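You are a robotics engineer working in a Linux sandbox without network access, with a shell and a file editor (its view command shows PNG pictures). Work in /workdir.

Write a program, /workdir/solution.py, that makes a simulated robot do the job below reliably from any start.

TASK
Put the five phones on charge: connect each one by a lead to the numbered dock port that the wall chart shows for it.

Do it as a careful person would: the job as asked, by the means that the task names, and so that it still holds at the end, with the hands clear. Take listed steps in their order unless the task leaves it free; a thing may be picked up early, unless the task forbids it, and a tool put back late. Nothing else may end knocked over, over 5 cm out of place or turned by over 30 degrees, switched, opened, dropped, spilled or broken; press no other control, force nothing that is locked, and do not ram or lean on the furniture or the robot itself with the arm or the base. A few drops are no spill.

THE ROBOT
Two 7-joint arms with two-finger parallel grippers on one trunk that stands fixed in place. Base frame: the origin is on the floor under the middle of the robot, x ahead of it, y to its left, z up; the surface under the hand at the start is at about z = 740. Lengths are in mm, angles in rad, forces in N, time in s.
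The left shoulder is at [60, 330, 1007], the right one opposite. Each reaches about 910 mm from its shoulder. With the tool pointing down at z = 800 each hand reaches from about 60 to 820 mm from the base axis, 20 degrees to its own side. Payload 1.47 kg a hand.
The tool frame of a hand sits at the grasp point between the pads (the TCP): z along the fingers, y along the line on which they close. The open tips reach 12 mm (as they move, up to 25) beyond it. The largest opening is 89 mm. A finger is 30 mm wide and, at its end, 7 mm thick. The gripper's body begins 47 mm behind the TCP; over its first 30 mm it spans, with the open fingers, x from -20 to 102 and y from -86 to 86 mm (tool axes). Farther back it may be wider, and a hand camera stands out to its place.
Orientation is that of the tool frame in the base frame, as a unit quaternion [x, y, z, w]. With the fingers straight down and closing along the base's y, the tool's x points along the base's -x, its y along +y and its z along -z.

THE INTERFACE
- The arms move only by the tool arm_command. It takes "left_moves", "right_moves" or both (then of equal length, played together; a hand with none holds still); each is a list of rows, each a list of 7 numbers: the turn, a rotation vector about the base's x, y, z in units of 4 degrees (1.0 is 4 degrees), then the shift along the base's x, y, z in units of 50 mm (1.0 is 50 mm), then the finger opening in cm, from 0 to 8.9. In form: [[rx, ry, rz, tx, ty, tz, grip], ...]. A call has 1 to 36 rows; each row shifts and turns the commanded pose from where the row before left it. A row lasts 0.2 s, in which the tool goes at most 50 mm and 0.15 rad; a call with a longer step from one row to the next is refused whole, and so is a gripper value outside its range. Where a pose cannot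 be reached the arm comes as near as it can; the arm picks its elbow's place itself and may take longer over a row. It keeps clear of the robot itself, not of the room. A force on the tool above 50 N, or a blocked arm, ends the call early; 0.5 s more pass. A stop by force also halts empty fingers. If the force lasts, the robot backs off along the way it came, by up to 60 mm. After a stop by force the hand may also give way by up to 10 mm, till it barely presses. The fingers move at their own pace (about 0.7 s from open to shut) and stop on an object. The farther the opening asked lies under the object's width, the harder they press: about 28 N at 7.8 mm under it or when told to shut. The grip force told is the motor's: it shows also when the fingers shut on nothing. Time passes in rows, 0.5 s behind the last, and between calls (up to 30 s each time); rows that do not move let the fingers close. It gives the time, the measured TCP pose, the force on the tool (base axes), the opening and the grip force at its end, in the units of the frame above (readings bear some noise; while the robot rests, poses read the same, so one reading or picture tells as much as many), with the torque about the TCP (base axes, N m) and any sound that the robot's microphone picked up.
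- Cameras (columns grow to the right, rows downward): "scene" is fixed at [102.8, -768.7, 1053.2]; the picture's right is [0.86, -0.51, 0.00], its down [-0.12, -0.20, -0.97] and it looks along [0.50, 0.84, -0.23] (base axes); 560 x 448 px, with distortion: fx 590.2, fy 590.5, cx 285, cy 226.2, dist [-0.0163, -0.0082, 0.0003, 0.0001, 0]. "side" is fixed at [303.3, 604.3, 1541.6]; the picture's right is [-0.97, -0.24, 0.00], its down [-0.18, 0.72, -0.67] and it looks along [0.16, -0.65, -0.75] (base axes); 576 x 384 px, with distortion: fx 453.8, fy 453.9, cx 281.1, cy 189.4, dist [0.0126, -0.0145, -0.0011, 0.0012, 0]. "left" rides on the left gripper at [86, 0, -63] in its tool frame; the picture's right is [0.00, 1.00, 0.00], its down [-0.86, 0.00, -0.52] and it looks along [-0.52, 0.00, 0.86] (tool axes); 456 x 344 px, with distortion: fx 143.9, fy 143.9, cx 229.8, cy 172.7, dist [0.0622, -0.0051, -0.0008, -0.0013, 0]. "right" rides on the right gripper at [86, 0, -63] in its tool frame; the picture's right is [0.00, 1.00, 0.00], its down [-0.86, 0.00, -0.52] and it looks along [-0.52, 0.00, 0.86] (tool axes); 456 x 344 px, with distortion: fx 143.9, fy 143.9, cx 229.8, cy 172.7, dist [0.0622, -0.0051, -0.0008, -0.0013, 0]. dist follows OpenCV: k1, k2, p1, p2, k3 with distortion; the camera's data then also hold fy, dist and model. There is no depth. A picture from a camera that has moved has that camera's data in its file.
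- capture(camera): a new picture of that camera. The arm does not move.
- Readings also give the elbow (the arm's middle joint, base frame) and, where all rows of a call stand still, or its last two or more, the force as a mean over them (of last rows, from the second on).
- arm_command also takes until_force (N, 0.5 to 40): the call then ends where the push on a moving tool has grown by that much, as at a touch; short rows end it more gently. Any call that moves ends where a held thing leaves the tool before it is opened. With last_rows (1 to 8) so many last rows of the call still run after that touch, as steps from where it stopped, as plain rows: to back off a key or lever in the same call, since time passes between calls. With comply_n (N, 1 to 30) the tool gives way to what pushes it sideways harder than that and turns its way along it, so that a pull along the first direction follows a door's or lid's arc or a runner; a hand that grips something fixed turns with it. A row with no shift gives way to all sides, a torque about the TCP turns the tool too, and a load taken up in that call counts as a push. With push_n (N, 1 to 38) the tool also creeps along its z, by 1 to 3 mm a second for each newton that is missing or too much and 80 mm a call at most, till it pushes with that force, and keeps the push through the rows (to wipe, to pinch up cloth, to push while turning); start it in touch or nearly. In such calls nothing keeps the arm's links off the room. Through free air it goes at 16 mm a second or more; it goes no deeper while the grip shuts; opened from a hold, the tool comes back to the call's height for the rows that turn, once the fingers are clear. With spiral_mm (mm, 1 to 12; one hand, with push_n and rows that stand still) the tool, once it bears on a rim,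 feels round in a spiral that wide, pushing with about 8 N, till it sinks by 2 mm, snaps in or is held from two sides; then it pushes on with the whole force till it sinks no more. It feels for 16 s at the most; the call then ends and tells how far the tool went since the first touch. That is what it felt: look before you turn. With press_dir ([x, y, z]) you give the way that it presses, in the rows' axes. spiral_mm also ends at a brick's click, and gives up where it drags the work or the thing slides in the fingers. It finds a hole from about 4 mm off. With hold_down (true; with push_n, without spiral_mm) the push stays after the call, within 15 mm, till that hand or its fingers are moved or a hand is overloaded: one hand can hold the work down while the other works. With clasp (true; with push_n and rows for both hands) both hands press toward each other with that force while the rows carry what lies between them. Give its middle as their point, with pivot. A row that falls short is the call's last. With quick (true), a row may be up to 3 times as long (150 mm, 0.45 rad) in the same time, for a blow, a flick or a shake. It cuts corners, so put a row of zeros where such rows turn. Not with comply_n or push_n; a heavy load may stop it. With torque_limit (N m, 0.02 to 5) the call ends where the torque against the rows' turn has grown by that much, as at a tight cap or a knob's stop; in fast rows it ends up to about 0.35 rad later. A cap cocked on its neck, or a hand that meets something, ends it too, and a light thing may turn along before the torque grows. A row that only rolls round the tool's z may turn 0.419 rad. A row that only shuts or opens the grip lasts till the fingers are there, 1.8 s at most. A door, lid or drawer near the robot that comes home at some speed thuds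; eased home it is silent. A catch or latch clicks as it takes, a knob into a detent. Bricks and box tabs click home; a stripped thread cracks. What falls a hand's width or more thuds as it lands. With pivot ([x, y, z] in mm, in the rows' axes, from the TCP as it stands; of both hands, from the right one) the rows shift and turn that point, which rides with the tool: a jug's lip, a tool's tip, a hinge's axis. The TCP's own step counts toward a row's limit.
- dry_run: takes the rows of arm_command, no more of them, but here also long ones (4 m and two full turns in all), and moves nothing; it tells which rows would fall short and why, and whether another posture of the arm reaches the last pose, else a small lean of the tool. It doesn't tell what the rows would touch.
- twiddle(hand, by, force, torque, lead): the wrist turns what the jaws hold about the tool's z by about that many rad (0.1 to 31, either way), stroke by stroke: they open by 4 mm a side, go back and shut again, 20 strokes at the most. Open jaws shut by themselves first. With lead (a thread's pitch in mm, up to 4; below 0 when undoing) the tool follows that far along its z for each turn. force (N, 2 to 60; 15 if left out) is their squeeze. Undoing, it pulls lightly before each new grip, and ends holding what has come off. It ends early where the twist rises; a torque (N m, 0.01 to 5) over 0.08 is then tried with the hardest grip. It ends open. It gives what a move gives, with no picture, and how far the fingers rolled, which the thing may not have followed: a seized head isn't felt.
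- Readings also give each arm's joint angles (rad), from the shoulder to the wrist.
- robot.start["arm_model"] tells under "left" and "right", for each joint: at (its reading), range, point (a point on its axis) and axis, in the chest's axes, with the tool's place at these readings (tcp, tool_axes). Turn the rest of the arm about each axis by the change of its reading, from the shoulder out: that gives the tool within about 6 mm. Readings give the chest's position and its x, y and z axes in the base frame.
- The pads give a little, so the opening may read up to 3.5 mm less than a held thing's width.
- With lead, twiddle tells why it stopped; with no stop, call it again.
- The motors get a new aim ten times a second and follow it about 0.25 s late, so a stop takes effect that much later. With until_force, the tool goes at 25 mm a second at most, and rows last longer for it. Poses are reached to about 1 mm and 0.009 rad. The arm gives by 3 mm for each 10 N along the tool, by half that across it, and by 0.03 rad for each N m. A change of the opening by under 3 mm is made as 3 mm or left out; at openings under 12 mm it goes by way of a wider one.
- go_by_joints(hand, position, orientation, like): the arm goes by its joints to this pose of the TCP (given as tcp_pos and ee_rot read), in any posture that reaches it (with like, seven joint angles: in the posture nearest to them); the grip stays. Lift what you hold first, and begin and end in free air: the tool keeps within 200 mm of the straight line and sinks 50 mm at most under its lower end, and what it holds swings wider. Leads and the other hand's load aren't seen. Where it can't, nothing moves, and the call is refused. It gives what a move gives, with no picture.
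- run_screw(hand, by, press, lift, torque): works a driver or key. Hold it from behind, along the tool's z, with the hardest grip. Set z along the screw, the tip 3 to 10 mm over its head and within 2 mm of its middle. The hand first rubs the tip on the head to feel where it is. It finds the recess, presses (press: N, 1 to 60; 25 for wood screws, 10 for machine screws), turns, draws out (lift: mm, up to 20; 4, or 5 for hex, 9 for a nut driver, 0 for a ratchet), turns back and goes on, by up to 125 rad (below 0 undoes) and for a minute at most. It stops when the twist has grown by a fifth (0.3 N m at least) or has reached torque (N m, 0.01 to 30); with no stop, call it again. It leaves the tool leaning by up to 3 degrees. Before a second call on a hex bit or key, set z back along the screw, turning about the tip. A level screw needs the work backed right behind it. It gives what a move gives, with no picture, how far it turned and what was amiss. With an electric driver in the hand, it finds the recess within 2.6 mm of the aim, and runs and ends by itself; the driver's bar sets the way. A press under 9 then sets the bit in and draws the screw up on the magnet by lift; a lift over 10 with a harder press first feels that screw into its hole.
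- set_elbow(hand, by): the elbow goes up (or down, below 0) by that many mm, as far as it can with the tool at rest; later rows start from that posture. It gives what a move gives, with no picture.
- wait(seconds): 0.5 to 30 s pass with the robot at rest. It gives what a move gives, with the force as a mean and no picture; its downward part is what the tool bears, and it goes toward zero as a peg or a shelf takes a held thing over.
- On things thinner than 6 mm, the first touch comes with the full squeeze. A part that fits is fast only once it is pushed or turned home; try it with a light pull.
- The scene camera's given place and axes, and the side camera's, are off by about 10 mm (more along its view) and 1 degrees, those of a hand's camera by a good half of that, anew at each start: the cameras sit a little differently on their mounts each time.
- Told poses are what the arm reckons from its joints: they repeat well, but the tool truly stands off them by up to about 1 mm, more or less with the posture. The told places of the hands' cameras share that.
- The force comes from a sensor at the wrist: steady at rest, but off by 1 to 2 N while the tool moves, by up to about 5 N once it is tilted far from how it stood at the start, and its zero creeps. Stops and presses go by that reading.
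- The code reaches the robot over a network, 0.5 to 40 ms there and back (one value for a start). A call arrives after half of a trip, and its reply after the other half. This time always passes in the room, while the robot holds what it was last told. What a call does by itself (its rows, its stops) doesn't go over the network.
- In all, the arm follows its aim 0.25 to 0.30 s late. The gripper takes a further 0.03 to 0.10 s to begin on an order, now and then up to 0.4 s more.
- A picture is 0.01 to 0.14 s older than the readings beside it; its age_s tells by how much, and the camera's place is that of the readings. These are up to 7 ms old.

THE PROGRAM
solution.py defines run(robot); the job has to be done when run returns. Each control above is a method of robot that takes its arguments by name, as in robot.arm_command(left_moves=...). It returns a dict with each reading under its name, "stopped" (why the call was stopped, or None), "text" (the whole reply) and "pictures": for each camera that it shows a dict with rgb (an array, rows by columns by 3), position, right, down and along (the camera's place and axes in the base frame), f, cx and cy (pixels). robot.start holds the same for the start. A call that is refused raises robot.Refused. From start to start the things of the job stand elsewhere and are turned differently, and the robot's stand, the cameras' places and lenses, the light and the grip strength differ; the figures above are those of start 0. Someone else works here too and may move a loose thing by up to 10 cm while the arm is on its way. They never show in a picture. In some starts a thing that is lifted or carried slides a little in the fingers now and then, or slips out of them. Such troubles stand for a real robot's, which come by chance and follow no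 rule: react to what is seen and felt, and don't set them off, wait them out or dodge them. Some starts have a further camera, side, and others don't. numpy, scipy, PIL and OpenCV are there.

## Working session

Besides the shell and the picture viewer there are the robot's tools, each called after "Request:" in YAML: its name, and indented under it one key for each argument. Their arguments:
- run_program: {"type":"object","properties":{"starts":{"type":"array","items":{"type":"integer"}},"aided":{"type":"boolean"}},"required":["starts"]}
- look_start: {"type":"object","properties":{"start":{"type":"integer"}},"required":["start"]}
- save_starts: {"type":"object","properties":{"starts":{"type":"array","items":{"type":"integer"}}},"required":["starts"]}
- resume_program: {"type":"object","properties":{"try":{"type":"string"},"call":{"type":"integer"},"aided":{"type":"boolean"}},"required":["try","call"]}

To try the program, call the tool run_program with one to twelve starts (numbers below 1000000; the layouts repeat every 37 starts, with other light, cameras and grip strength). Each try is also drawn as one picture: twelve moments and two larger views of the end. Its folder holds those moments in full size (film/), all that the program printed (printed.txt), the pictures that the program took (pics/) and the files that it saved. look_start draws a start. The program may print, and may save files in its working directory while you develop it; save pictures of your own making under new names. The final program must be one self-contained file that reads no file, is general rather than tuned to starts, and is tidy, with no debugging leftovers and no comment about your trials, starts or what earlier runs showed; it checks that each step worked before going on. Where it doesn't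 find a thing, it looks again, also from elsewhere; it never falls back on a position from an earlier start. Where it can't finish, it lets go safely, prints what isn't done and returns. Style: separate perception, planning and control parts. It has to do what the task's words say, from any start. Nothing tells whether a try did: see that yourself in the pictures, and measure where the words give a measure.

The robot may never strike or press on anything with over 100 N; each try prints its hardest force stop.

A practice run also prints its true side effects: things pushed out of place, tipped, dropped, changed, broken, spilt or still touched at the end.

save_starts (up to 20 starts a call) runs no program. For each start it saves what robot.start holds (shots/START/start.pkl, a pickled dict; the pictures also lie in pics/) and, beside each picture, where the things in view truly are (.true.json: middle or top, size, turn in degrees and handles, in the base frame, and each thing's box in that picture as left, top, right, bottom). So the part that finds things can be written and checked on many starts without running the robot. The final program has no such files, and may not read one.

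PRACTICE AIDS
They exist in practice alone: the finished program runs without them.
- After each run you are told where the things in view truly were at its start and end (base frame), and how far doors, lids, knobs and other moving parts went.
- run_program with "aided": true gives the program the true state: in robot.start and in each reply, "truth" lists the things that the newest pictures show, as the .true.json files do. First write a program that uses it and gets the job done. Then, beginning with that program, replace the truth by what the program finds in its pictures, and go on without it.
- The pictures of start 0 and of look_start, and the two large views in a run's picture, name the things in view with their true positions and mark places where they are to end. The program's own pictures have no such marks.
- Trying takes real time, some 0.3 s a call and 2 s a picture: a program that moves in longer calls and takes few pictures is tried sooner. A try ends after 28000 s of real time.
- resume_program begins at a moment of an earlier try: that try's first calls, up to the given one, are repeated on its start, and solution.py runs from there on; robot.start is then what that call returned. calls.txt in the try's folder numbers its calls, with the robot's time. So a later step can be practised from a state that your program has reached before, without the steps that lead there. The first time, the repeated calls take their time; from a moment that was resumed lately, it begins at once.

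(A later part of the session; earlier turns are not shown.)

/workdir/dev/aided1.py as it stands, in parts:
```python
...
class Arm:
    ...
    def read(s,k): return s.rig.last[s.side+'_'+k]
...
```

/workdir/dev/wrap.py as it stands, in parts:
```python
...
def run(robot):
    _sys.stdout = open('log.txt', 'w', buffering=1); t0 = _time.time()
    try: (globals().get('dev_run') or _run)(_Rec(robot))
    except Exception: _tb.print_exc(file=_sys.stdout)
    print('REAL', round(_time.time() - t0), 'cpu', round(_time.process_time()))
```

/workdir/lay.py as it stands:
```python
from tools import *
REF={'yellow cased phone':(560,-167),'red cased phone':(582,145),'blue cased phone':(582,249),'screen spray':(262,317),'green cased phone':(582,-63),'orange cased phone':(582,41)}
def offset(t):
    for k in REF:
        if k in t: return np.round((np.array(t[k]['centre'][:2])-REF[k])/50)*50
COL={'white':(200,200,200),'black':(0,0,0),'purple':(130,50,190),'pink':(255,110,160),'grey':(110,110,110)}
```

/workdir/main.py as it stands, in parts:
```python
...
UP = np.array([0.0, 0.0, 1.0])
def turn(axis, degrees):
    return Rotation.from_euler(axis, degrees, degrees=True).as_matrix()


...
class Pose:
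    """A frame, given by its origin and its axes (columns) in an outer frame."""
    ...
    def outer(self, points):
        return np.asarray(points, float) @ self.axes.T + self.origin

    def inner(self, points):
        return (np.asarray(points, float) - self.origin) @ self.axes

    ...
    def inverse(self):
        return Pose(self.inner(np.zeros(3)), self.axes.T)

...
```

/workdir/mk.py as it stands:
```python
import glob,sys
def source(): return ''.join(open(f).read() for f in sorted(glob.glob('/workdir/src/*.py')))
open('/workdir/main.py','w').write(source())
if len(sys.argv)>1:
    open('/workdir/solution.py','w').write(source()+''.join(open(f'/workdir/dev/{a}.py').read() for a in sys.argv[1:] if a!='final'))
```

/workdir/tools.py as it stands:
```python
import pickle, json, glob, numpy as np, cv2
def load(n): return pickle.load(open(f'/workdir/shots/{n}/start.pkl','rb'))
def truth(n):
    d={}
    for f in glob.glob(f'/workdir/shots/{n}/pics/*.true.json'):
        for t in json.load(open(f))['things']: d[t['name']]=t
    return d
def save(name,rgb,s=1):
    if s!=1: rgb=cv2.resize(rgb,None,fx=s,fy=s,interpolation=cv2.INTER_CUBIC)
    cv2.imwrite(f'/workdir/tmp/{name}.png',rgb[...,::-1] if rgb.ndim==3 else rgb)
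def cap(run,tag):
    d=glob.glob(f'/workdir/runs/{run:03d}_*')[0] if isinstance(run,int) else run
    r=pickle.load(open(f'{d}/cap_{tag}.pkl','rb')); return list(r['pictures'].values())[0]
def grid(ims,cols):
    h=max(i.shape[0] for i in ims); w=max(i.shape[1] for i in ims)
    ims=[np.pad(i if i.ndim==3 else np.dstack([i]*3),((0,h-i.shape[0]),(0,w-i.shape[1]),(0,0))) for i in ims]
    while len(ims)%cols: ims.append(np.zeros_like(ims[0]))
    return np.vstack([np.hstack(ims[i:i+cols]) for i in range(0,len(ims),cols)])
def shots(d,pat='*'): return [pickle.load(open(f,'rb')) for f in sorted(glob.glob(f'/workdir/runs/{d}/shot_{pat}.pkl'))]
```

View /workdir/tmp/a.png

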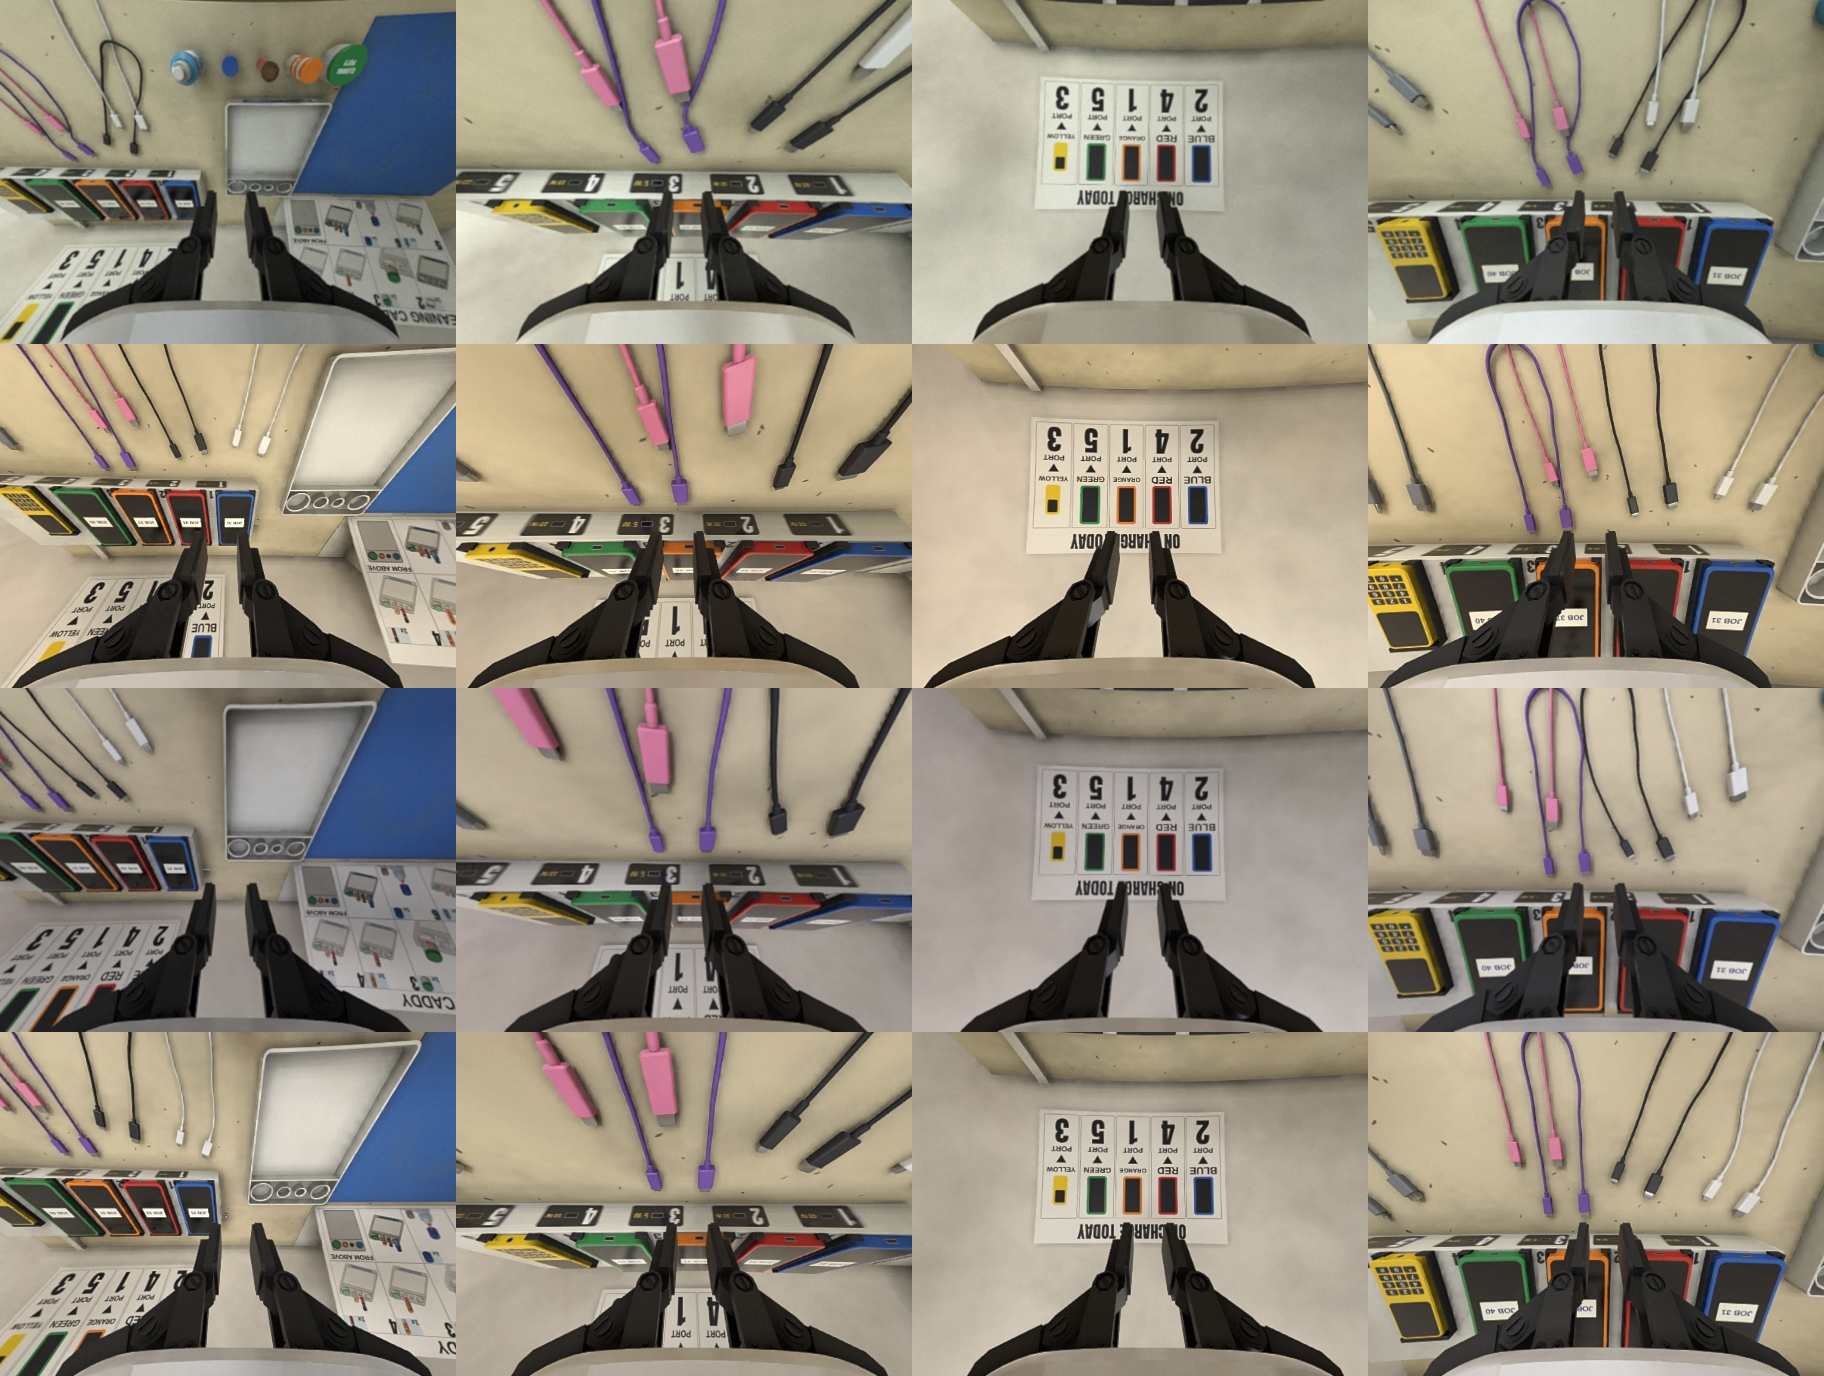

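```bash
cd /workdir; cat > src/10_things.py <<'E'

# ======================================================================================
# Known things: sizes and colours, but no places
# ======================================================================================

TABLE_HEIGHT = 740.0
BAYS = 5
PITCH = 104.0
PORT_Y = PITCH * (2 - np.arange(BAYS))          # ports and their labels, from left to right
PHONE_Y = PORT_Y + PITCH / 2                    # phone cradles, from left to right
LABEL_WIDTH, LABEL_HEIGHT, LABEL_Z = 66.6, 30.4, 19.0
PHONE_TOP = 56.0

FINGER_LENGTH = 25.0                            # beyond the TCP, when nearly shut
FINGER_WIDTH = 30.0
FINGER_THICKNESS = 7.0

E
cat > src/30_view.py <<'E'

# ======================================================================================
# Perception: cameras
# ======================================================================================

CAMERA_IN_HAND = np.array([86.3, 0.0, -62.9])


def plane_grid(origin, across, down, size, step):
    """Points of a plane, rows by columns by 3, starting at its origin."""
    columns, rows = (np.arange(round(length / step)) * step for length in size)
    return (np.asarray(origin, float) + columns[None, :, None] * np.asarray(across, float)
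            + rows[:, None, None] * np.asarray(down, float))


class View:
    """A picture of a hand's camera, with the means to look up points of the room in it."""

    def __init__(self, picture, hand_in_base, opening, frame, mount):
        self.rgb = picture["rgb"].astype(np.float32)
        self.grey = self.rgb.mean(axis=2)
        self.focal = np.array([picture["f"], picture.get("fy", picture["f"])])
        self.centre = np.array([picture["cx"], picture["cy"]])
        self.distortion = np.array(picture.get("dist", np.zeros(5)), float)
        self.hand_in_base, self.opening = hand_in_base, opening
        told = np.array([picture["right"], picture["down"], picture["along"]]).T
        self.told_axes = hand_in_base.axes.T @ Rotation.from_matrix(told).as_matrix()
        self.place(frame, mount)

    def place(self, frame, mount):
        """Work in this frame, with this error of the mount (shift and turn in the hand's axes)."""
        tweak = Rotation.from_rotvec(np.radians(mount[3:])).as_matrix()
        self.hand = frame.inverse() @ self.hand_in_base
        self.camera = self.hand @ Pose(CAMERA_IN_HAND + mount[:3], tweak @ self.told_axes)
        return self

    def project(self, points):
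        ray = self.camera.inner(points)
        depth = np.maximum(ray[..., 2], 1e-3)
        x, y = ray[..., 0] / depth, ray[..., 1] / depth
        k1, k2, p1, p2, k3 = self.distortion
        r2 = np.minimum(x * x + y * y, 6.0)
        gain = 1 + r2 * (k1 + r2 * (k2 + r2 * k3))
        bent = np.stack([x * gain + 2 * p1 * x * y + p2 * (r2 + 2 * x * x),
                         y * gain + 2 * p2 * x * y + p1 * (r2 + 2 * y * y)], axis=-1)
        return bent * self.focal + self.centre

    def sample(self, points, image=None):
        """The picture (or an image of its size) at a grid of points."""
        pixels = self.project(points).clip(-10, 5000).astype(np.float32)
        return cv2.remap(self.rgb if image is None else image, pixels[..., 0], pixels[..., 1],
                         cv2.INTER_LINEAR, borderMode=cv2.BORDER_REPLICATE)

    def shows(self, points):
        """Which points lie in the picture and aren't hidden by the gripper."""
        pixels = self.project(points)
        inside = ((pixels > 2) & (pixels < np.array(self.grey.shape[::-1]) - 3)).all(axis=-1)
        eye = self.hand.inner(self.camera.origin)
        ray = self.hand.inner(points) - eye
        reach = (FINGER_WIDTH / 2 - eye[0]) / np.minimum(ray[..., 0], -1e-6)
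        y, z = eye[1] + reach * ray[..., 1], eye[2] + reach * ray[..., 2]
        outline = np.interp(z, [-40, -39, -12, 0, FINGER_LENGTH], [400, 90, 32, 17, 11])
        return inside & ~((z < FINGER_LENGTH + 2) & (np.abs(y) < self.opening / 2 + outline))


def find_edges(view, points, normals, along, reach):
    """Where the picture turns from dark to light near each point, on the way along its normal."""
    pixels = view.project(points)
    tangent = view.project(points + 0.5 * along) - pixels
    across = tangent[:, ::-1] * [-1, 1] / np.linalg.norm(tangent, axis=1)[:, None]
    across *= np.sign(((view.project(points + 0.5 * normals) - pixels) * across).sum(axis=1))[:, None]
    steps = np.arange(-reach - 2, reach + 2.01, 0.25)
    line = pixels[:, None] + steps[None, :, None] * across[:, None]
    profile = ndimage.map_coordinates(view.grey, [line[..., 1], line[..., 0]], order=3, mode="nearest")
    slope = 4 * ndimage.gaussian_filter1d(profile, 2.0, axis=1, order=1)
    best = slope[:, 8:-8].argmax(axis=1) + 8
    before, peak, after = (slope[np.arange(len(best)), best + k] for k in (-1, 0, 1))
    offset = steps[best] + 0.125 * (before - after) / np.minimum(before - 2 * peak + after, -1e-6)
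    good = (peak > 0.08 * np.median(view.grey)) & (best > 8) & (best < len(steps) - 9)
    return pixels + offset[:, None] * across, across, good

E
cat > src/35_dock.py <<'E'

# ======================================================================================
# Perception: the dock, which also serves to calibrate the cameras
# ======================================================================================

def level_pose(x, y, z, yaw):
    return Pose([x, y, z], turn("z", yaw))


def search_dock(view, around, span, yaws, step):
    """The place near `around` (a frame) where the row of dark labels fits best, and its contrast."""
    length = (BAYS + 0.5) * PITCH
    log_grey = np.log(view.grey + 8)
    best = (-np.inf, None)
    for yaw in yaws:
        frame = around @ level_pose(0, 0, 0, yaw)
        grid = plane_grid([-span[0], -span[1] - length / 2, 0], [0, 1, 0], [1, 0, 0],
                          (2 * span[1] + length, 2 * span[0]), step)
        levels = [frame.outer(grid + z * UP) for z in LABEL_Z + np.array([-11, 0, 11])]
        shade = np.array([view.sample(level, log_grey) for level in levels])
        seen = view.shows(levels[1])
        dark = ndimage.uniform_filter1d(shade, round(58 / step), axis=2).max(axis=0)
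        light = ndimage.uniform_filter1d(shade, round(28 / step), axis=2).mean(axis=0)
        count = round(2 * span[1] / step)

        def at(image, y):
            first = round((length / 2 + y) / step)
            return image[:, first:first + count]

        contrasts = []
        for y in PORT_Y:
            beside = np.minimum(at(light, y - PITCH / 2), at(light, y + PITCH / 2))
            contrasts.append(np.where(at(seen, y), beside - at(dark, y), 0.0))
        score = np.mean(contrasts, axis=0) + 0.5 * np.min(contrasts, axis=0)
        row, column = np.unravel_index(score.argmax(), score.shape)
        if score[row, column] > best[0]:
            origin = frame.outer([row * step - span[0], column * step - span[1], 0])
            best = (score[row, column], Pose(origin, frame.axes))
    return best[1], best[0]


def label_outline():
    """Points on the rims of the labels, their outward normals and the rims' directions."""
    rim = [([0, a * LABEL_WIDTH, side * LABEL_HEIGHT / 2], [0, 0, side], [0, 1, 0])
           for a in np.linspace(-0.42, 0.42, 10) for side in (1, -1)]
    rim += [([0, side * LABEL_WIDTH / 2, a * LABEL_HEIGHT], [0, side, 0], [0, 0, 1])
            for a in np.linspace(-0.33, 0.33, 6) for side in (1, -1)]
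    points, normals, along = (np.array(part, float) for part in zip(*rim))
    centres = np.array([[0, y, LABEL_Z] for y in PORT_Y])
    return ((centres[:, None] + points).reshape(-1, 3), np.tile(normals, (BAYS, 1)),
            np.tile(along, (BAYS, 1)))
E
python mk.py; cat > data.py <<'E'
from lay import *; import main as M, os
from main import Pose, Rotation, hand_axes, View, level_pose
np.set_printoptions(suppress=True,linewidth=220,precision=2)
I=Pose(np.zeros(3),np.eye(3))
def view(s,frame=I,mount=np.zeros(6)):
    c=s['cam']; st=s['state']; v=View(s['pic'],Pose(st[c+'_tcp_pos'],Rotation.from_quat(st[c+'_ee_rot']).as_matrix()),st[c+'_width'],frame,mount); v.shot=s; return v
def runs(p): return [os.path.basename(d) for d in sorted(glob.glob('/workdir/runs/'+p))]
def true_dock(run): 
    o=offset(truth(int(run.split('start')[1])%37)); return level_pose(498+o[0],-11+o[1],740,0)
E
python - <<'E'
from data import *
import time
ims=[]
for r in runs('01[01]*'):
    D=true_dock(r)
    for s in shots(r,'*_cal[01]')+shots(r,'*_first'):
        v=view(s); t=time.time(); p,c=M.search_dock(v,level_pose(550,0,740,0),(220,300),np.arange(-12,13,3),3.)
        print(r[4:],s['cam'],s['tag'],(p.origin-D.origin)[:2].round(),round(np.degrees(np.arctan2(p.axes[1,0],p.axes[0,0]))),round(c,2),end=' | ')
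    print(round(time.time()-t,2),v.focal,v.centre)
    v=view(shots(r,'*left_cal4')[0]); g=v.hand.outer(M.plane_grid([15,-60,35],[0,1,0],[0,0,-1],(120,90),.3)); im=v.sample(g); im[~v.shows(g)]+=[0,0,60]; ims.append(im.clip(0,255).astype(np.uint8))
save('a',grid(ims,4))
E
```

```text
start10 left cal0 [-7.  4.] 0 0.32 | start10 left cal1 [ -2. 107.] -3 0.56 | start10 right cal0 [-1.  7.] 0 0.38 | start10 right cal1 [  -7. -107.] 0 0.65 | start10 left first [-13.   7.] 0 0.47 | start10 right first [-4.  7.] 0 0.81 | 0.12 [143.9 143.9] [229.8 172.7]
start58 left cal0 [-1. -3.] 0 0.46 | start58 left cal1 [ -1. 105.] 0 0.65 | start58 right cal0 [-4.  0.] 0 0.49 | start58 right cal1 [-4.  6.] 0 0.73 | start58 left first [-1. -6.] 0 1.06 | start58 right first [ -4. -96.] 0 0.93 | 0.13 [143.9 143.9] [229.8 172.7]
start61 left cal0 [-9. -5.] 0 0.33 | start61 left cal1 [-12.  91.] 0 0.56 | start61 right cal0 [-3.  7.] 0 0.41 | start61 right cal1 [0. 7.] 0 0.75 | start61 left first [-12.  -8.] 0 0.43 | start61 right first [127.  71.] 3 0.25 | 0.12 [143.9 143.9] [229.8 172.7]
start63 left cal0 [-9. -6.] 0 0.31 | start63 left cal1 [-12.  93.] 0 0.54 | start63 right cal0 [-12.  -3.] 0 0.46 | start63 right cal1 [ -15. -102.] 0 0.54 | start63 left first [142. 127.] -9 0.45 | start63 right first [105.  48.] 3 0.55 | 0.12 [143.9 143.9] [229.8 172.7]
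start68 left cal0 [-3. -5.] 0 0.38 | start68 left cal1 [  0. 103.] 0 0.56 | start68 right cal0 [6. 7.] 0 0.4 | start68 right cal1 [   3. -107.] 0 0.55 | start68 left first [ -6. 205.] 0 0.32 | start68 right first [140. -41.] 6 0.47 | 0.13 [143.9 143.9] [229.8 172.7]
start69 left cal0 [ -11. -293.] 0 0.21 | start69 left cal1 [-6.  8.] -3 0.57 | start69 right cal0 [1. 4.] 0 0.47 | start69 right cal1 [  -2. -107.] 0 0.56 | start69 left first [ -8. 118.] 0 0.41 | start69 right first [-2.  7.] 0 0.34 | 0.12 [143.9 143.9] [229.8 172.7]
start71 left cal0 [-6. -1.] 0 0.43 | start71 left cal1 [ -3. 110.] 0 0.6 | start71 right cal0 [-6. -4.] 0 0.45 | start71 right cal1 [  -6. -106.] 0 0.62 | start71 left first [ -6. 107.] 0 0.31 | start71 right first [  -6. -106.] 0 0.52 | 0.12 [143.9 143.9] [229.8 172.7]
```

View /workdir/tmp/a.png

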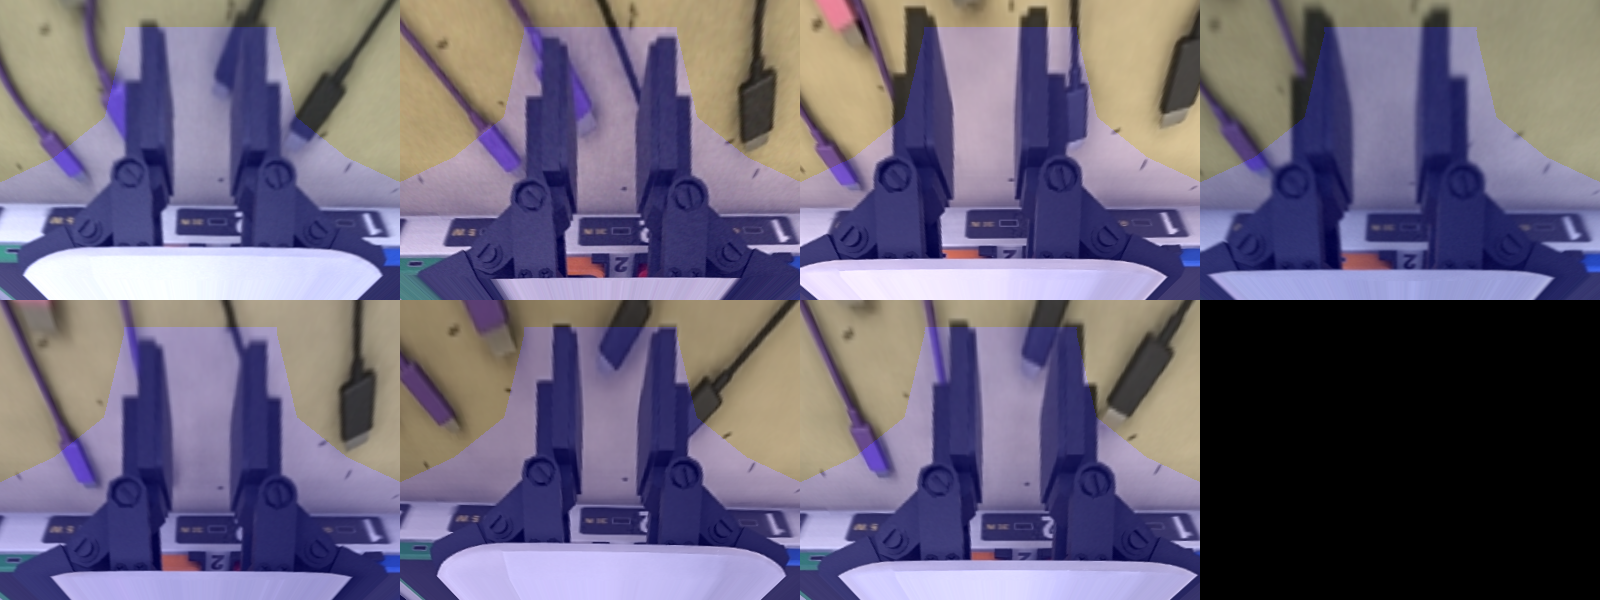

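```bash
cd /workdir; sed -i 's/np.array(\[-11, 0, 11\])/np.array([-7, 0, 7])/' src/35_dock.py; cat >> src/35_dock.py <<'E'


def calibrate(views, dock):
    """Fit the dock's frame and the camera's mount to the label rims seen in several views.

    Returns the frame, the mount and the typical misfit in pixels.
    """
    points, normals, along = label_outline()

    def unpack(state):
        return dock @ level_pose(*state[:4]), state[4:]

    def observe(view, reach):
        pixels, across, good = find_edges(view, points, normals, along, reach)
        good &= view.shows(points) & (np.abs(view.project(points) - view.centre)[:, 0] < 190)
        return points[good], pixels[good], across[good]

    def misfit(state, seen):
        frame, mount = unpack(state)
        parts = [((view.place(frame, mount).project(where) - pixels) * across).sum(axis=1)
                 for view, (where, pixels, across) in zip(views, seen)]
        return np.concatenate(parts + [mount / np.repeat([20.0, 3.0], 3)])

    state, seen = np.zeros(10), []
    for view in views:
        apparent = search_dock(view.place(dock, np.zeros(6)), level_pose(0, 0, 0, 0), (30, 30),
                               np.arange(-4, 4.1, 1), 1.5)[0]
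        seen.append(observe(view.place(dock @ apparent, np.zeros(6)), 3.0))
    for scale, reach in ((1.5, 3.0), (0.6, 2.0), (0.3, 1.5), (0.3, 1.5)):
        state = least_squares(misfit, state, args=(seen,), loss="cauchy", f_scale=scale).x
        seen = [observe(view.place(*unpack(state)), reach) for view in views]
    left = np.abs(misfit(state, seen))
    return *unpack(state), float(np.median(left)) if len(left) > 60 * len(views) else np.inf
E
python mk.py; python - <<'E'
from data import *
import time
ims=[]; out={}
for r in runs('01[01]*'):
    D=true_dock(r)
    for c in('left','right'):
        V=[view(s) for s in shots(r,f'*{c}_cal*')]; t=time.time()
        F,m,e=M.calibrate(V,D@level_pose(-8,5,0,1)); out[r,c]=(F,m)
        v=V[4]; w=v.opening
        def edge(P,N,T):
            P=np.array(P,float);N=np.tile(np.array(N,float),(len(P),1));T=np.tile(np.array(T,float),(len(P),1)); o=[]
            for v in (V[4],V[0]):
                H=v.hand; px,ac,g=M.find_edges(v,H.outer(P),N@H.axes.T,T@H.axes.T,3.)
                d=((px-v.project(H.outer(P)))*ac).sum(1)/((v.project(H.outer(P+N))-v.project(H.outer(P)))*ac).sum(1); o+=list(d[g])
            return np.median(o)
        f=[edge([[15,s*(w/2+7),z] for z in range(12,23,2)],[0,s,0],[0,0,1]) for s in(1,-1)]
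        f2=[edge([[15,s*(w/2+11),z] for z in range(-8,5,2)],[0,s,0],[0,0,1]) for s in(1,-1)]
        tip=edge([[15,s*(w/2+k),25] for s in(1,-1) for k in(2.5,3.5,4.5)],[0,0,1],[0,1,0])
        print(r[4:],c[0],F.origin-D.origin,round(np.degrees(np.arctan2(F.axes[1,0],F.axes[0,0])),2),m,round(e,2),'| pad c,w',np.array([f[0]-f[1],f[0]+f[1]])/2,'thick',np.array([f2[0]-f2[1],f2[0]+f2[1]])/2,'tip',round(tip,2),w,round(time.time()-t,1))
        if c=='left':
            g=v.hand.outer(M.plane_grid([15,-60,35],[0,1,0],[0,0,-1],(120,90),.3)); im=v.sample(g); im[~v.shows(g)]+=[0,0,60]; ims.append(im.clip(0,255).astype(np.uint8))
save('a',grid(ims,4))
pickle.dump({k:(F.origin,F.axes,m) for k,(F,m) in out.items()},open('tmp/cal.pkl','wb'))
E
```

```text
start10 l [-1.31  0.7   1.26] -0.15 [ 0.29  0.42 -5.68  0.38 -0.12 -0.44] 0.2 | pad c,w [1.54 0.07] thick [1.28 0.56] tip -2.32 23.5 0.5
start10 r [-1.93 -0.4  -1.25] 0.09 [-4.71  3.55  7.98  0.76 -0.22  0.12] 0.24 | pad c,w [0.31 0.47] thick [0.67 0.77] tip 0.62 23.5 0.4
start58 l [ 3.12  5.17 -1.74] 0.44 [-1.95  2.71 10.4  -0.42 -1.46 -0.2 ] inf | pad c,w [nan nan] thick [nan nan] tip 2.11 24.1 0.4
start58 r [ 3.54  7.37 -1.22] -0.17 [-4.26  6.28  6.41  0.22 -0.85  0.5 ] inf | pad c,w [nan nan] thick [nan nan] tip 0.37 24.1 0.5
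start61 l [-0.22  4.48 -3.29] -0.19 [-5.05 11.61  6.35 -0.21 -1.02 -0.4 ] inf | pad c,w [nan nan] thick [nan nan] tip 2.24 24.0 0.5
start61 r [3.71 8.86 0.52] -0.4 [ 2.9   5.28 -0.04  0.12 -1.24  1.09] inf | pad c,w [nan nan] thick [nan nan] tip 1.08 23.6 0.5
start63 l [-0.8   0.27  2.29] -0.34 [-10.69   7.06   1.4   -0.16   0.04  -0.11] inf | pad c,w [ 1.34 -0.32] thick [0.84 0.74] tip nan 23.6 0.4
start63 r [-1.01 -0.47 -0.27] -0.14 [-8.42 -3.36  2.09 -0.07 -0.36  0.02] inf | pad c,w [0.91 0.59] thick [0.45 0.6 ] tip 0.6 23.6 0.4
start68 l [ 0.08 -0.1   1.45] -0.15 [-2.29 -0.46  1.26  0.1  -0.06 -0.43] 0.13 | pad c,w [ 0.53 -0.09] thick [0.46 0.04] tip nan 23.9 0.4
start68 r [19.77 11.23 -1.87] -0.06 [-22.15   9.15  12.99  -0.06   0.07   0.03] inf | pad c,w [nan nan] thick [-0.36  0.26] tip nan 23.9 0.5
start69 l [ 2.76  4.78 -0.87] 0.25 [ 4.39  1.46 -0.29  0.74 -1.81 -0.76] 0.2 | pad c,w [nan nan] thick [nan nan] tip 3.33 23.7 0.4
start69 r [-0.59 -0.03 -0.12] -0.08 [ 0.88  0.22  7.1   0.15 -0.69  0.25] 0.17 | pad c,w [0.62 0.12] thick [0.53 0.51] tip -1.2 23.9 0.4
start71 l [-2.57  1.5  -0.26] 0.2 [-3.94 -2.79 -0.78 -0.08  0.77 -0.47] inf | pad c,w [nan nan] thick [nan nan] tip 0.25 23.6 0.5
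start71 r [ 0.64  5.6  -0.75] 0.77 [-0.6   9.25  2.29  0.02 -1.45 -0.62] 0.21 | pad c,w [nan nan] thick [nan nan] tip -0.13 24.0 0.4
numpy/_core/fromnumeric.py:3860: RuntimeWarning: Mean of empty slice.
  return _methods._mean(a, axis=axis, dtype=dtype,
numpy/_core/_methods.py:144: RuntimeWarning: invalid value encountered in scalar divide
  ret = ret.dtype.type(ret / rcount)
```

```bash
cd /workdir; python - <<'E'
from data import *
r='011_start58'; D=true_dock(r); ims=[]
P,N,T=M.label_outline()
for s in shots(r,'*left_cal*'):
    v=view(s,D); ap,c=M.search_dock(v,level_pose(0,0,0,0),(30,30),np.arange(-4,4.1,1),1.5); print(ap.origin,c)
    v.place(D@ap,np.zeros(6)); px,ac,g=M.find_edges(v,P,N,T,3.); g&=v.shows(P)
    im=cv2.resize(s['pic']['rgb'],None,fx=2,fy=2,interpolation=cv2.INTER_CUBIC)
    for p,q,k in zip(v.project(P),px,g):
        cv2.circle(im,tuple(np.round(p*2+.5).astype(int).tolist()),0,(255,0,0),1)
        if k: cv2.circle(im,tuple(np.round(q*2+.5).astype(int).tolist()),1,(0,255,0),-1)
    ims.append(im[230:600])
save('a',grid(ims,2))
E
```

```text
[-2.95 -3.05  0.  ] 0.47587052
[0.24 4.49 0.  ] 0.6481752
[ 9. -3.  0.] 0.18367414
[0.26 7.5  0.  ] 0.17437467
[-18.92 -11.51   0.  ] 0.014857387
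```

View /workdir/tmp/a.png

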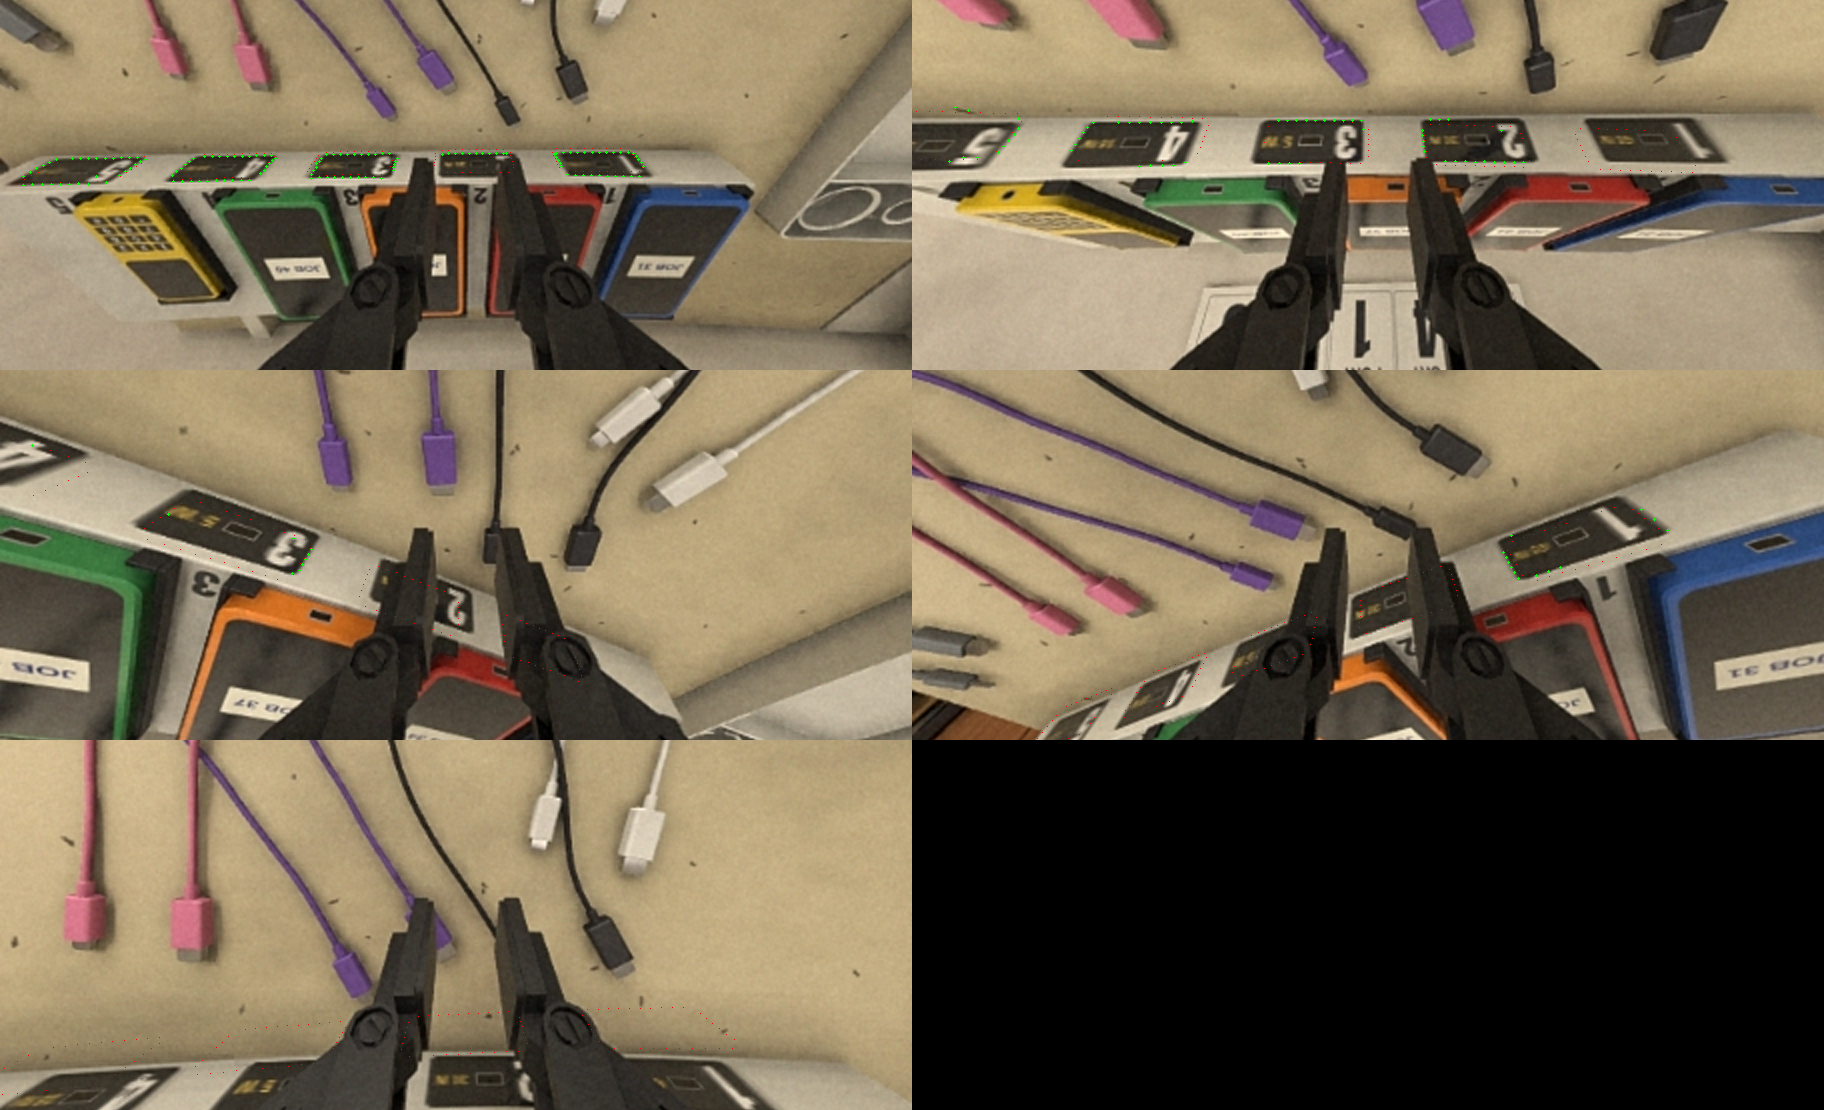

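```bash
cd /workdir; python - <<'E'
s=open('src/35_dock.py').read()
s=s[:s.index('def calibrate')]
s+='''def finger_outline(opening):
    """Points on the outer rims of the fingers in the hand's frame, with normals and directions."""
    rim, x = [], FINGER_WIDTH / 2
    for side in (1, -1):
        inner = side * opening / 2
        rim += [([x, inner + side * FINGER_THICKNESS, z], [0, side, 0], [0, 0, 1])
                for z in np.linspace(11, 23, 7)]
        rim += [([x, inner + side * KNUCKLE_THICKNESS, z], [0, side, 0], [0, 0, 1])
                for z in np.linspace(-8, 4, 7)]
        rim += [([x, inner + side * y, FINGER_LENGTH], [0, 0, 1], [0, 1, 0])
                for y in np.linspace(2, 5, 7)]
    return tuple(np.array(part, float) for part in zip(*rim))


def search_mount(view):
    """The rough shift of the camera on its mount, from a view of the fingers against the table."""
    points, normals, _ = finger_outline(view.opening)
    steps = np.arange(-16, 16.1, 1.0)
    shifts = np.stack(np.meshgrid(steps, steps, steps), axis=-1).reshape(-1, 3)
    score = -0.002 * (shifts ** 2).sum(axis=1) / 25
    for part in np.array_split(np.arange(len(shifts)), 4):
        outside, inside = (view.sample(view.hand.outer(points + gap * normals - shifts[part, None]),
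                                       np.log(view.grey + 20)) for gap in (1.2, -1.2))
        score[part] += (outside - inside).mean(axis=1)
    return np.r_[shifts[score.argmax()], 0, 0, 0]


def calibrate(label_views, finger_view, dock):
    """Fit the dock's frame and the camera's mount to the rims of the labels and of the fingers.

    Returns the frame, the mount and the typical misfit in pixels.
    """
    labels, fingers = label_outline(), finger_outline(finger_view.opening)

    def unpack(state):
        return dock @ level_pose(*state[:4]), state[4:]

    def observe_labels(view, reach):
        pixels, across, good = find_edges(view, *labels, reach)
        good &= view.shows(labels[0])
        return labels[0][good], pixels[good], across[good]

    def observe_fingers(reach):
        hand = finger_view.hand
        pixels, across, good = find_edges(finger_view, hand.outer(fingers[0]), fingers[1] @ hand.axes.T,
                                          fingers[2] @ hand.axes.T, reach)
        return fingers[0][good], pixels[good], across[good]

    def misfit(state, seen_labels, seen_fingers):
        frame, mount = unpack(state)
        parts = [((view.place(frame, mount).project(points) - pixels) * across).sum(axis=1)
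                 for view, (points, pixels, across) in zip(label_views, seen_labels)]
        points, pixels, across = seen_fingers
        finger_view.place(frame, mount)
        finger_part = ((finger_view.project(finger_view.hand.outer(points)) - pixels) * across).sum(axis=1)
        return np.concatenate(parts + [finger_part] * 12 + [mount / np.repeat([20.0, 3.0], 3)])

    state = np.r_[np.zeros(4), search_mount(finger_view.place(dock, np.zeros(6)))]
    seen = []
    for view in label_views:
        apparent = search_dock(view.place(*unpack(state)), level_pose(0, 0, 0, 0), (24, 24),
                               np.arange(-3, 3.1, 1), 1.0)[0]
        seen.append(observe_labels(view.place(dock @ apparent, state[4:]), 3.0))
    finger_view.place(*unpack(state))
    for scale, reach in ((1.5, 3.0), (1.0, 3.0), (0.5, 2.0), (0.4, 1.5), (0.4, 1.5)):
        state = least_squares(misfit, state, args=(seen, observe_fingers(reach)), loss="soft_l1",
                              f_scale=scale).x
        seen = [observe_labels(view.place(*unpack(state)), reach) for view in label_views]
        finger_view.place(*unpack(state))
    rim = observe_fingers(1.5)
    enough = len(rim[0]) > len(fingers[0]) / 2 and min(len(points) for points, _, _ in seen) > 20
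    return *unpack(state), float(np.median(np.abs(misfit(state, seen, rim)))) if enough else np.inf
'''
open('src/35_dock.py','w').write(s)
s=open('src/10_things.py').read().replace("FINGER_THICKNESS = 7.0\n","FINGER_THICKNESS = 7.0\nKNUCKLE_THICKNESS = 11.5                        # from 17 mm above the finger's end\n"); open('src/10_things.py','w').write(s)
E
python mk.py; cat > t_cal.py <<'E'
from data import *
import time,sys
out=pickle.load(open('tmp/cal.pkl','rb'))
for r in runs(sys.argv[1]):
    D=true_dock(r)
    for c in('left','right'):
        V=[view(s) for s in shots(r,f'*{c}_cal*')]; t=time.time()
        m0=M.search_mount(V[-1].place(D,np.zeros(6)))
        F,m,e=M.calibrate(V[:-1],V[-1],D@level_pose(-4,3,0,.5)); out[r,c]=(F.origin,F.axes,m)
        v=V[-1]; P,N,T=M.finger_outline(v.opening); H=v.hand
        px,ac,g=M.find_edges(v,H.outer(P),N@H.axes.T,T@H.axes.T,3.)
        d=((px-v.project(H.outer(P)))*ac).sum(1)/((v.project(H.outer(P+N))-v.project(H.outer(P)))*ac).sum(1); d=np.median(d.reshape(6,7),1)
        res=[]
        for v in V[:-1]:
            P,N,T=M.label_outline(); px,ac,g=M.find_edges(v,P,N,T,1.5); g&=v.shows(P); q=((px-v.project(P))*ac).sum(1)[g]; res+=[f'{len(q)}:{np.median(abs(q)):.2f}']
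        print(r[9:],c[0],F.origin-D.origin,round(np.degrees(np.arctan2(F.axes[1,0],F.axes[0,0])),2),m0[:3],m,round(e,2),d,*res,round(time.time()-t,1))
pickle.dump(out,open('tmp/cal.pkl','wb'))
E
python t_cal.py '01[01]*'
```

```text
10 l [-0.26  0.16 -1.05] 0.29 [ 0. -1. -3.] [ 0.13 -1.65 -2.89  0.29 -0.2  -0.86] 0.17 [ 0.21 -0.03  0.09  0.02  0.1  -0.08] 127:0.18 138:0.38 46:0.20 32:0.34 0.8
10 r [-1.12 -0.37 -1.38] 0.05 [-6.  2.  8.] [-5.61  2.75  8.24  0.61 -0.17  0.07] 0.22 [-0.02  0.09 -0.12  0.52 -0.12  0.29] 135:0.37 139:0.27 42:0.32 32:0.18 0.8
58 l [-0.13 -0.62 -0.27] 0.35 [-4. -2.  6.] [-3.38 -2.69  5.71 -0.26 -0.19 -0.05] 0.12 [ 0.32 -0.09  0.01  0.04  0.01 -0.03] 138:0.18 139:0.15 43:0.18 31:0.18 0.8
58 r [-0.48 -0.88 -1.08] -0.09 [-3. -3.  3.] [-3.36 -1.73  2.76  0.24  0.16  0.48] 0.13 [ 0.27 -0.12 -0.01  0.06 -0.    0.04] 121:0.13 138:0.09 42:0.22 32:0.09 0.8
61 l [-1.37 -1.4  -1.03] -0.01 [-7.  6.  2.] [-6.86  5.15  1.9  -0.33 -0.21 -0.56] 0.14 [-0.04  0.88  0.08  0.28 -0.57 -0.08] 115:0.17 135:0.16 25:1.17 29:0.18 0.8
61 r [-0.44 -0.66 -0.92] -0.06 [ 3. -5. -2.] [ 3.63 -3.59 -2.61  0.25 -0.11  0.97] 0.23 [ 0.32 -0.07  0.06 -0.11  0.27  0.05] 136:0.25 137:0.27 43:0.46 32:0.14 0.8
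63 l [-0.84 -0.29 -0.21] 0.16 [-9.  6.  5.] [-7.82  4.52  4.7  -0.44 -0.58 -0.61] 0.23 [-0.13  0.07  0.06  0.71 -0.19 -0.06] 114:0.27 134:0.28 38:0.45 32:0.30 0.8
63 r [-0.48 -0.8  -0.19] -0.15 [-10.  -4.   3.] [-8.86 -3.95  2.18 -0.11 -0.4   0.02] 0.18 [ 0.79 -0.21  0.07  0.07  0.01  0.  ] 118:0.17 135:0.22 42:0.25 32:0.22 0.8
68 l [-0.07 -0.53 -0.56] 0.15 [-1. -1.  4.] [-0.8  -1.26  3.8   0.09 -0.33 -0.66] 0.11 [ 0.17 -0.05  0.08  0.41 -0.04 -0.04] 138:0.22 143:0.15 44:0.19 32:0.15 0.8
68 r [-0.91  1.34 -0.29] 0.14 [-2.  0. 11.] [-2.16 -0.32  9.94  0.04  0.38 -0.07] 0.1 [ 0.18 -0.02 -0.02  0.15 -0.04 -0.05] 140:0.13 139:0.30 42:0.67 32:0.09 0.8
69 l [-0.46 -0.78 -0.27] 0.25 [-1. -4. -1.] [ 2.31 -3.67 -4.07  0.97 -0.44 -0.67] 0.15 [ 0.19 -0.07  0.06 -0.05  0.11 -0.13] 128:0.28 144:0.28 51:0.19 32:0.33 0.9
69 r [-0.24 -0.43 -1.16] -0.15 [ 0. -1.  7.] [ 0.82 -0.35  8.29  0.11 -0.71  0.28] 0.14 [ 0.22 -0.06 -0.1   0.    0.04  0.08] 141:0.21 140:0.24 43:0.20 32:0.16 0.8
71 l [-0.86 -0.87 -0.34] -0.12 [-5. -4.  3.] [-4.14 -4.43  1.07  0.11  0.23 -0.19] 0.26 [ 0.53 -0.2  -0.29 -0.1   0.11  0.3 ] 128:0.29 139:0.16 46:0.44 32:0.33 0.8
71 r [-0.8   0.63  0.1 ] -0.33 [-3.  5. -1.] [-2.67  4.33 -0.88 -0.16 -0.32  0.01] 0.16 [-0.12  0.12 -0.04  0.42 -0.23  0.14] 127:0.14 136:0.12 48:0.19 32:0.18 0.9
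```

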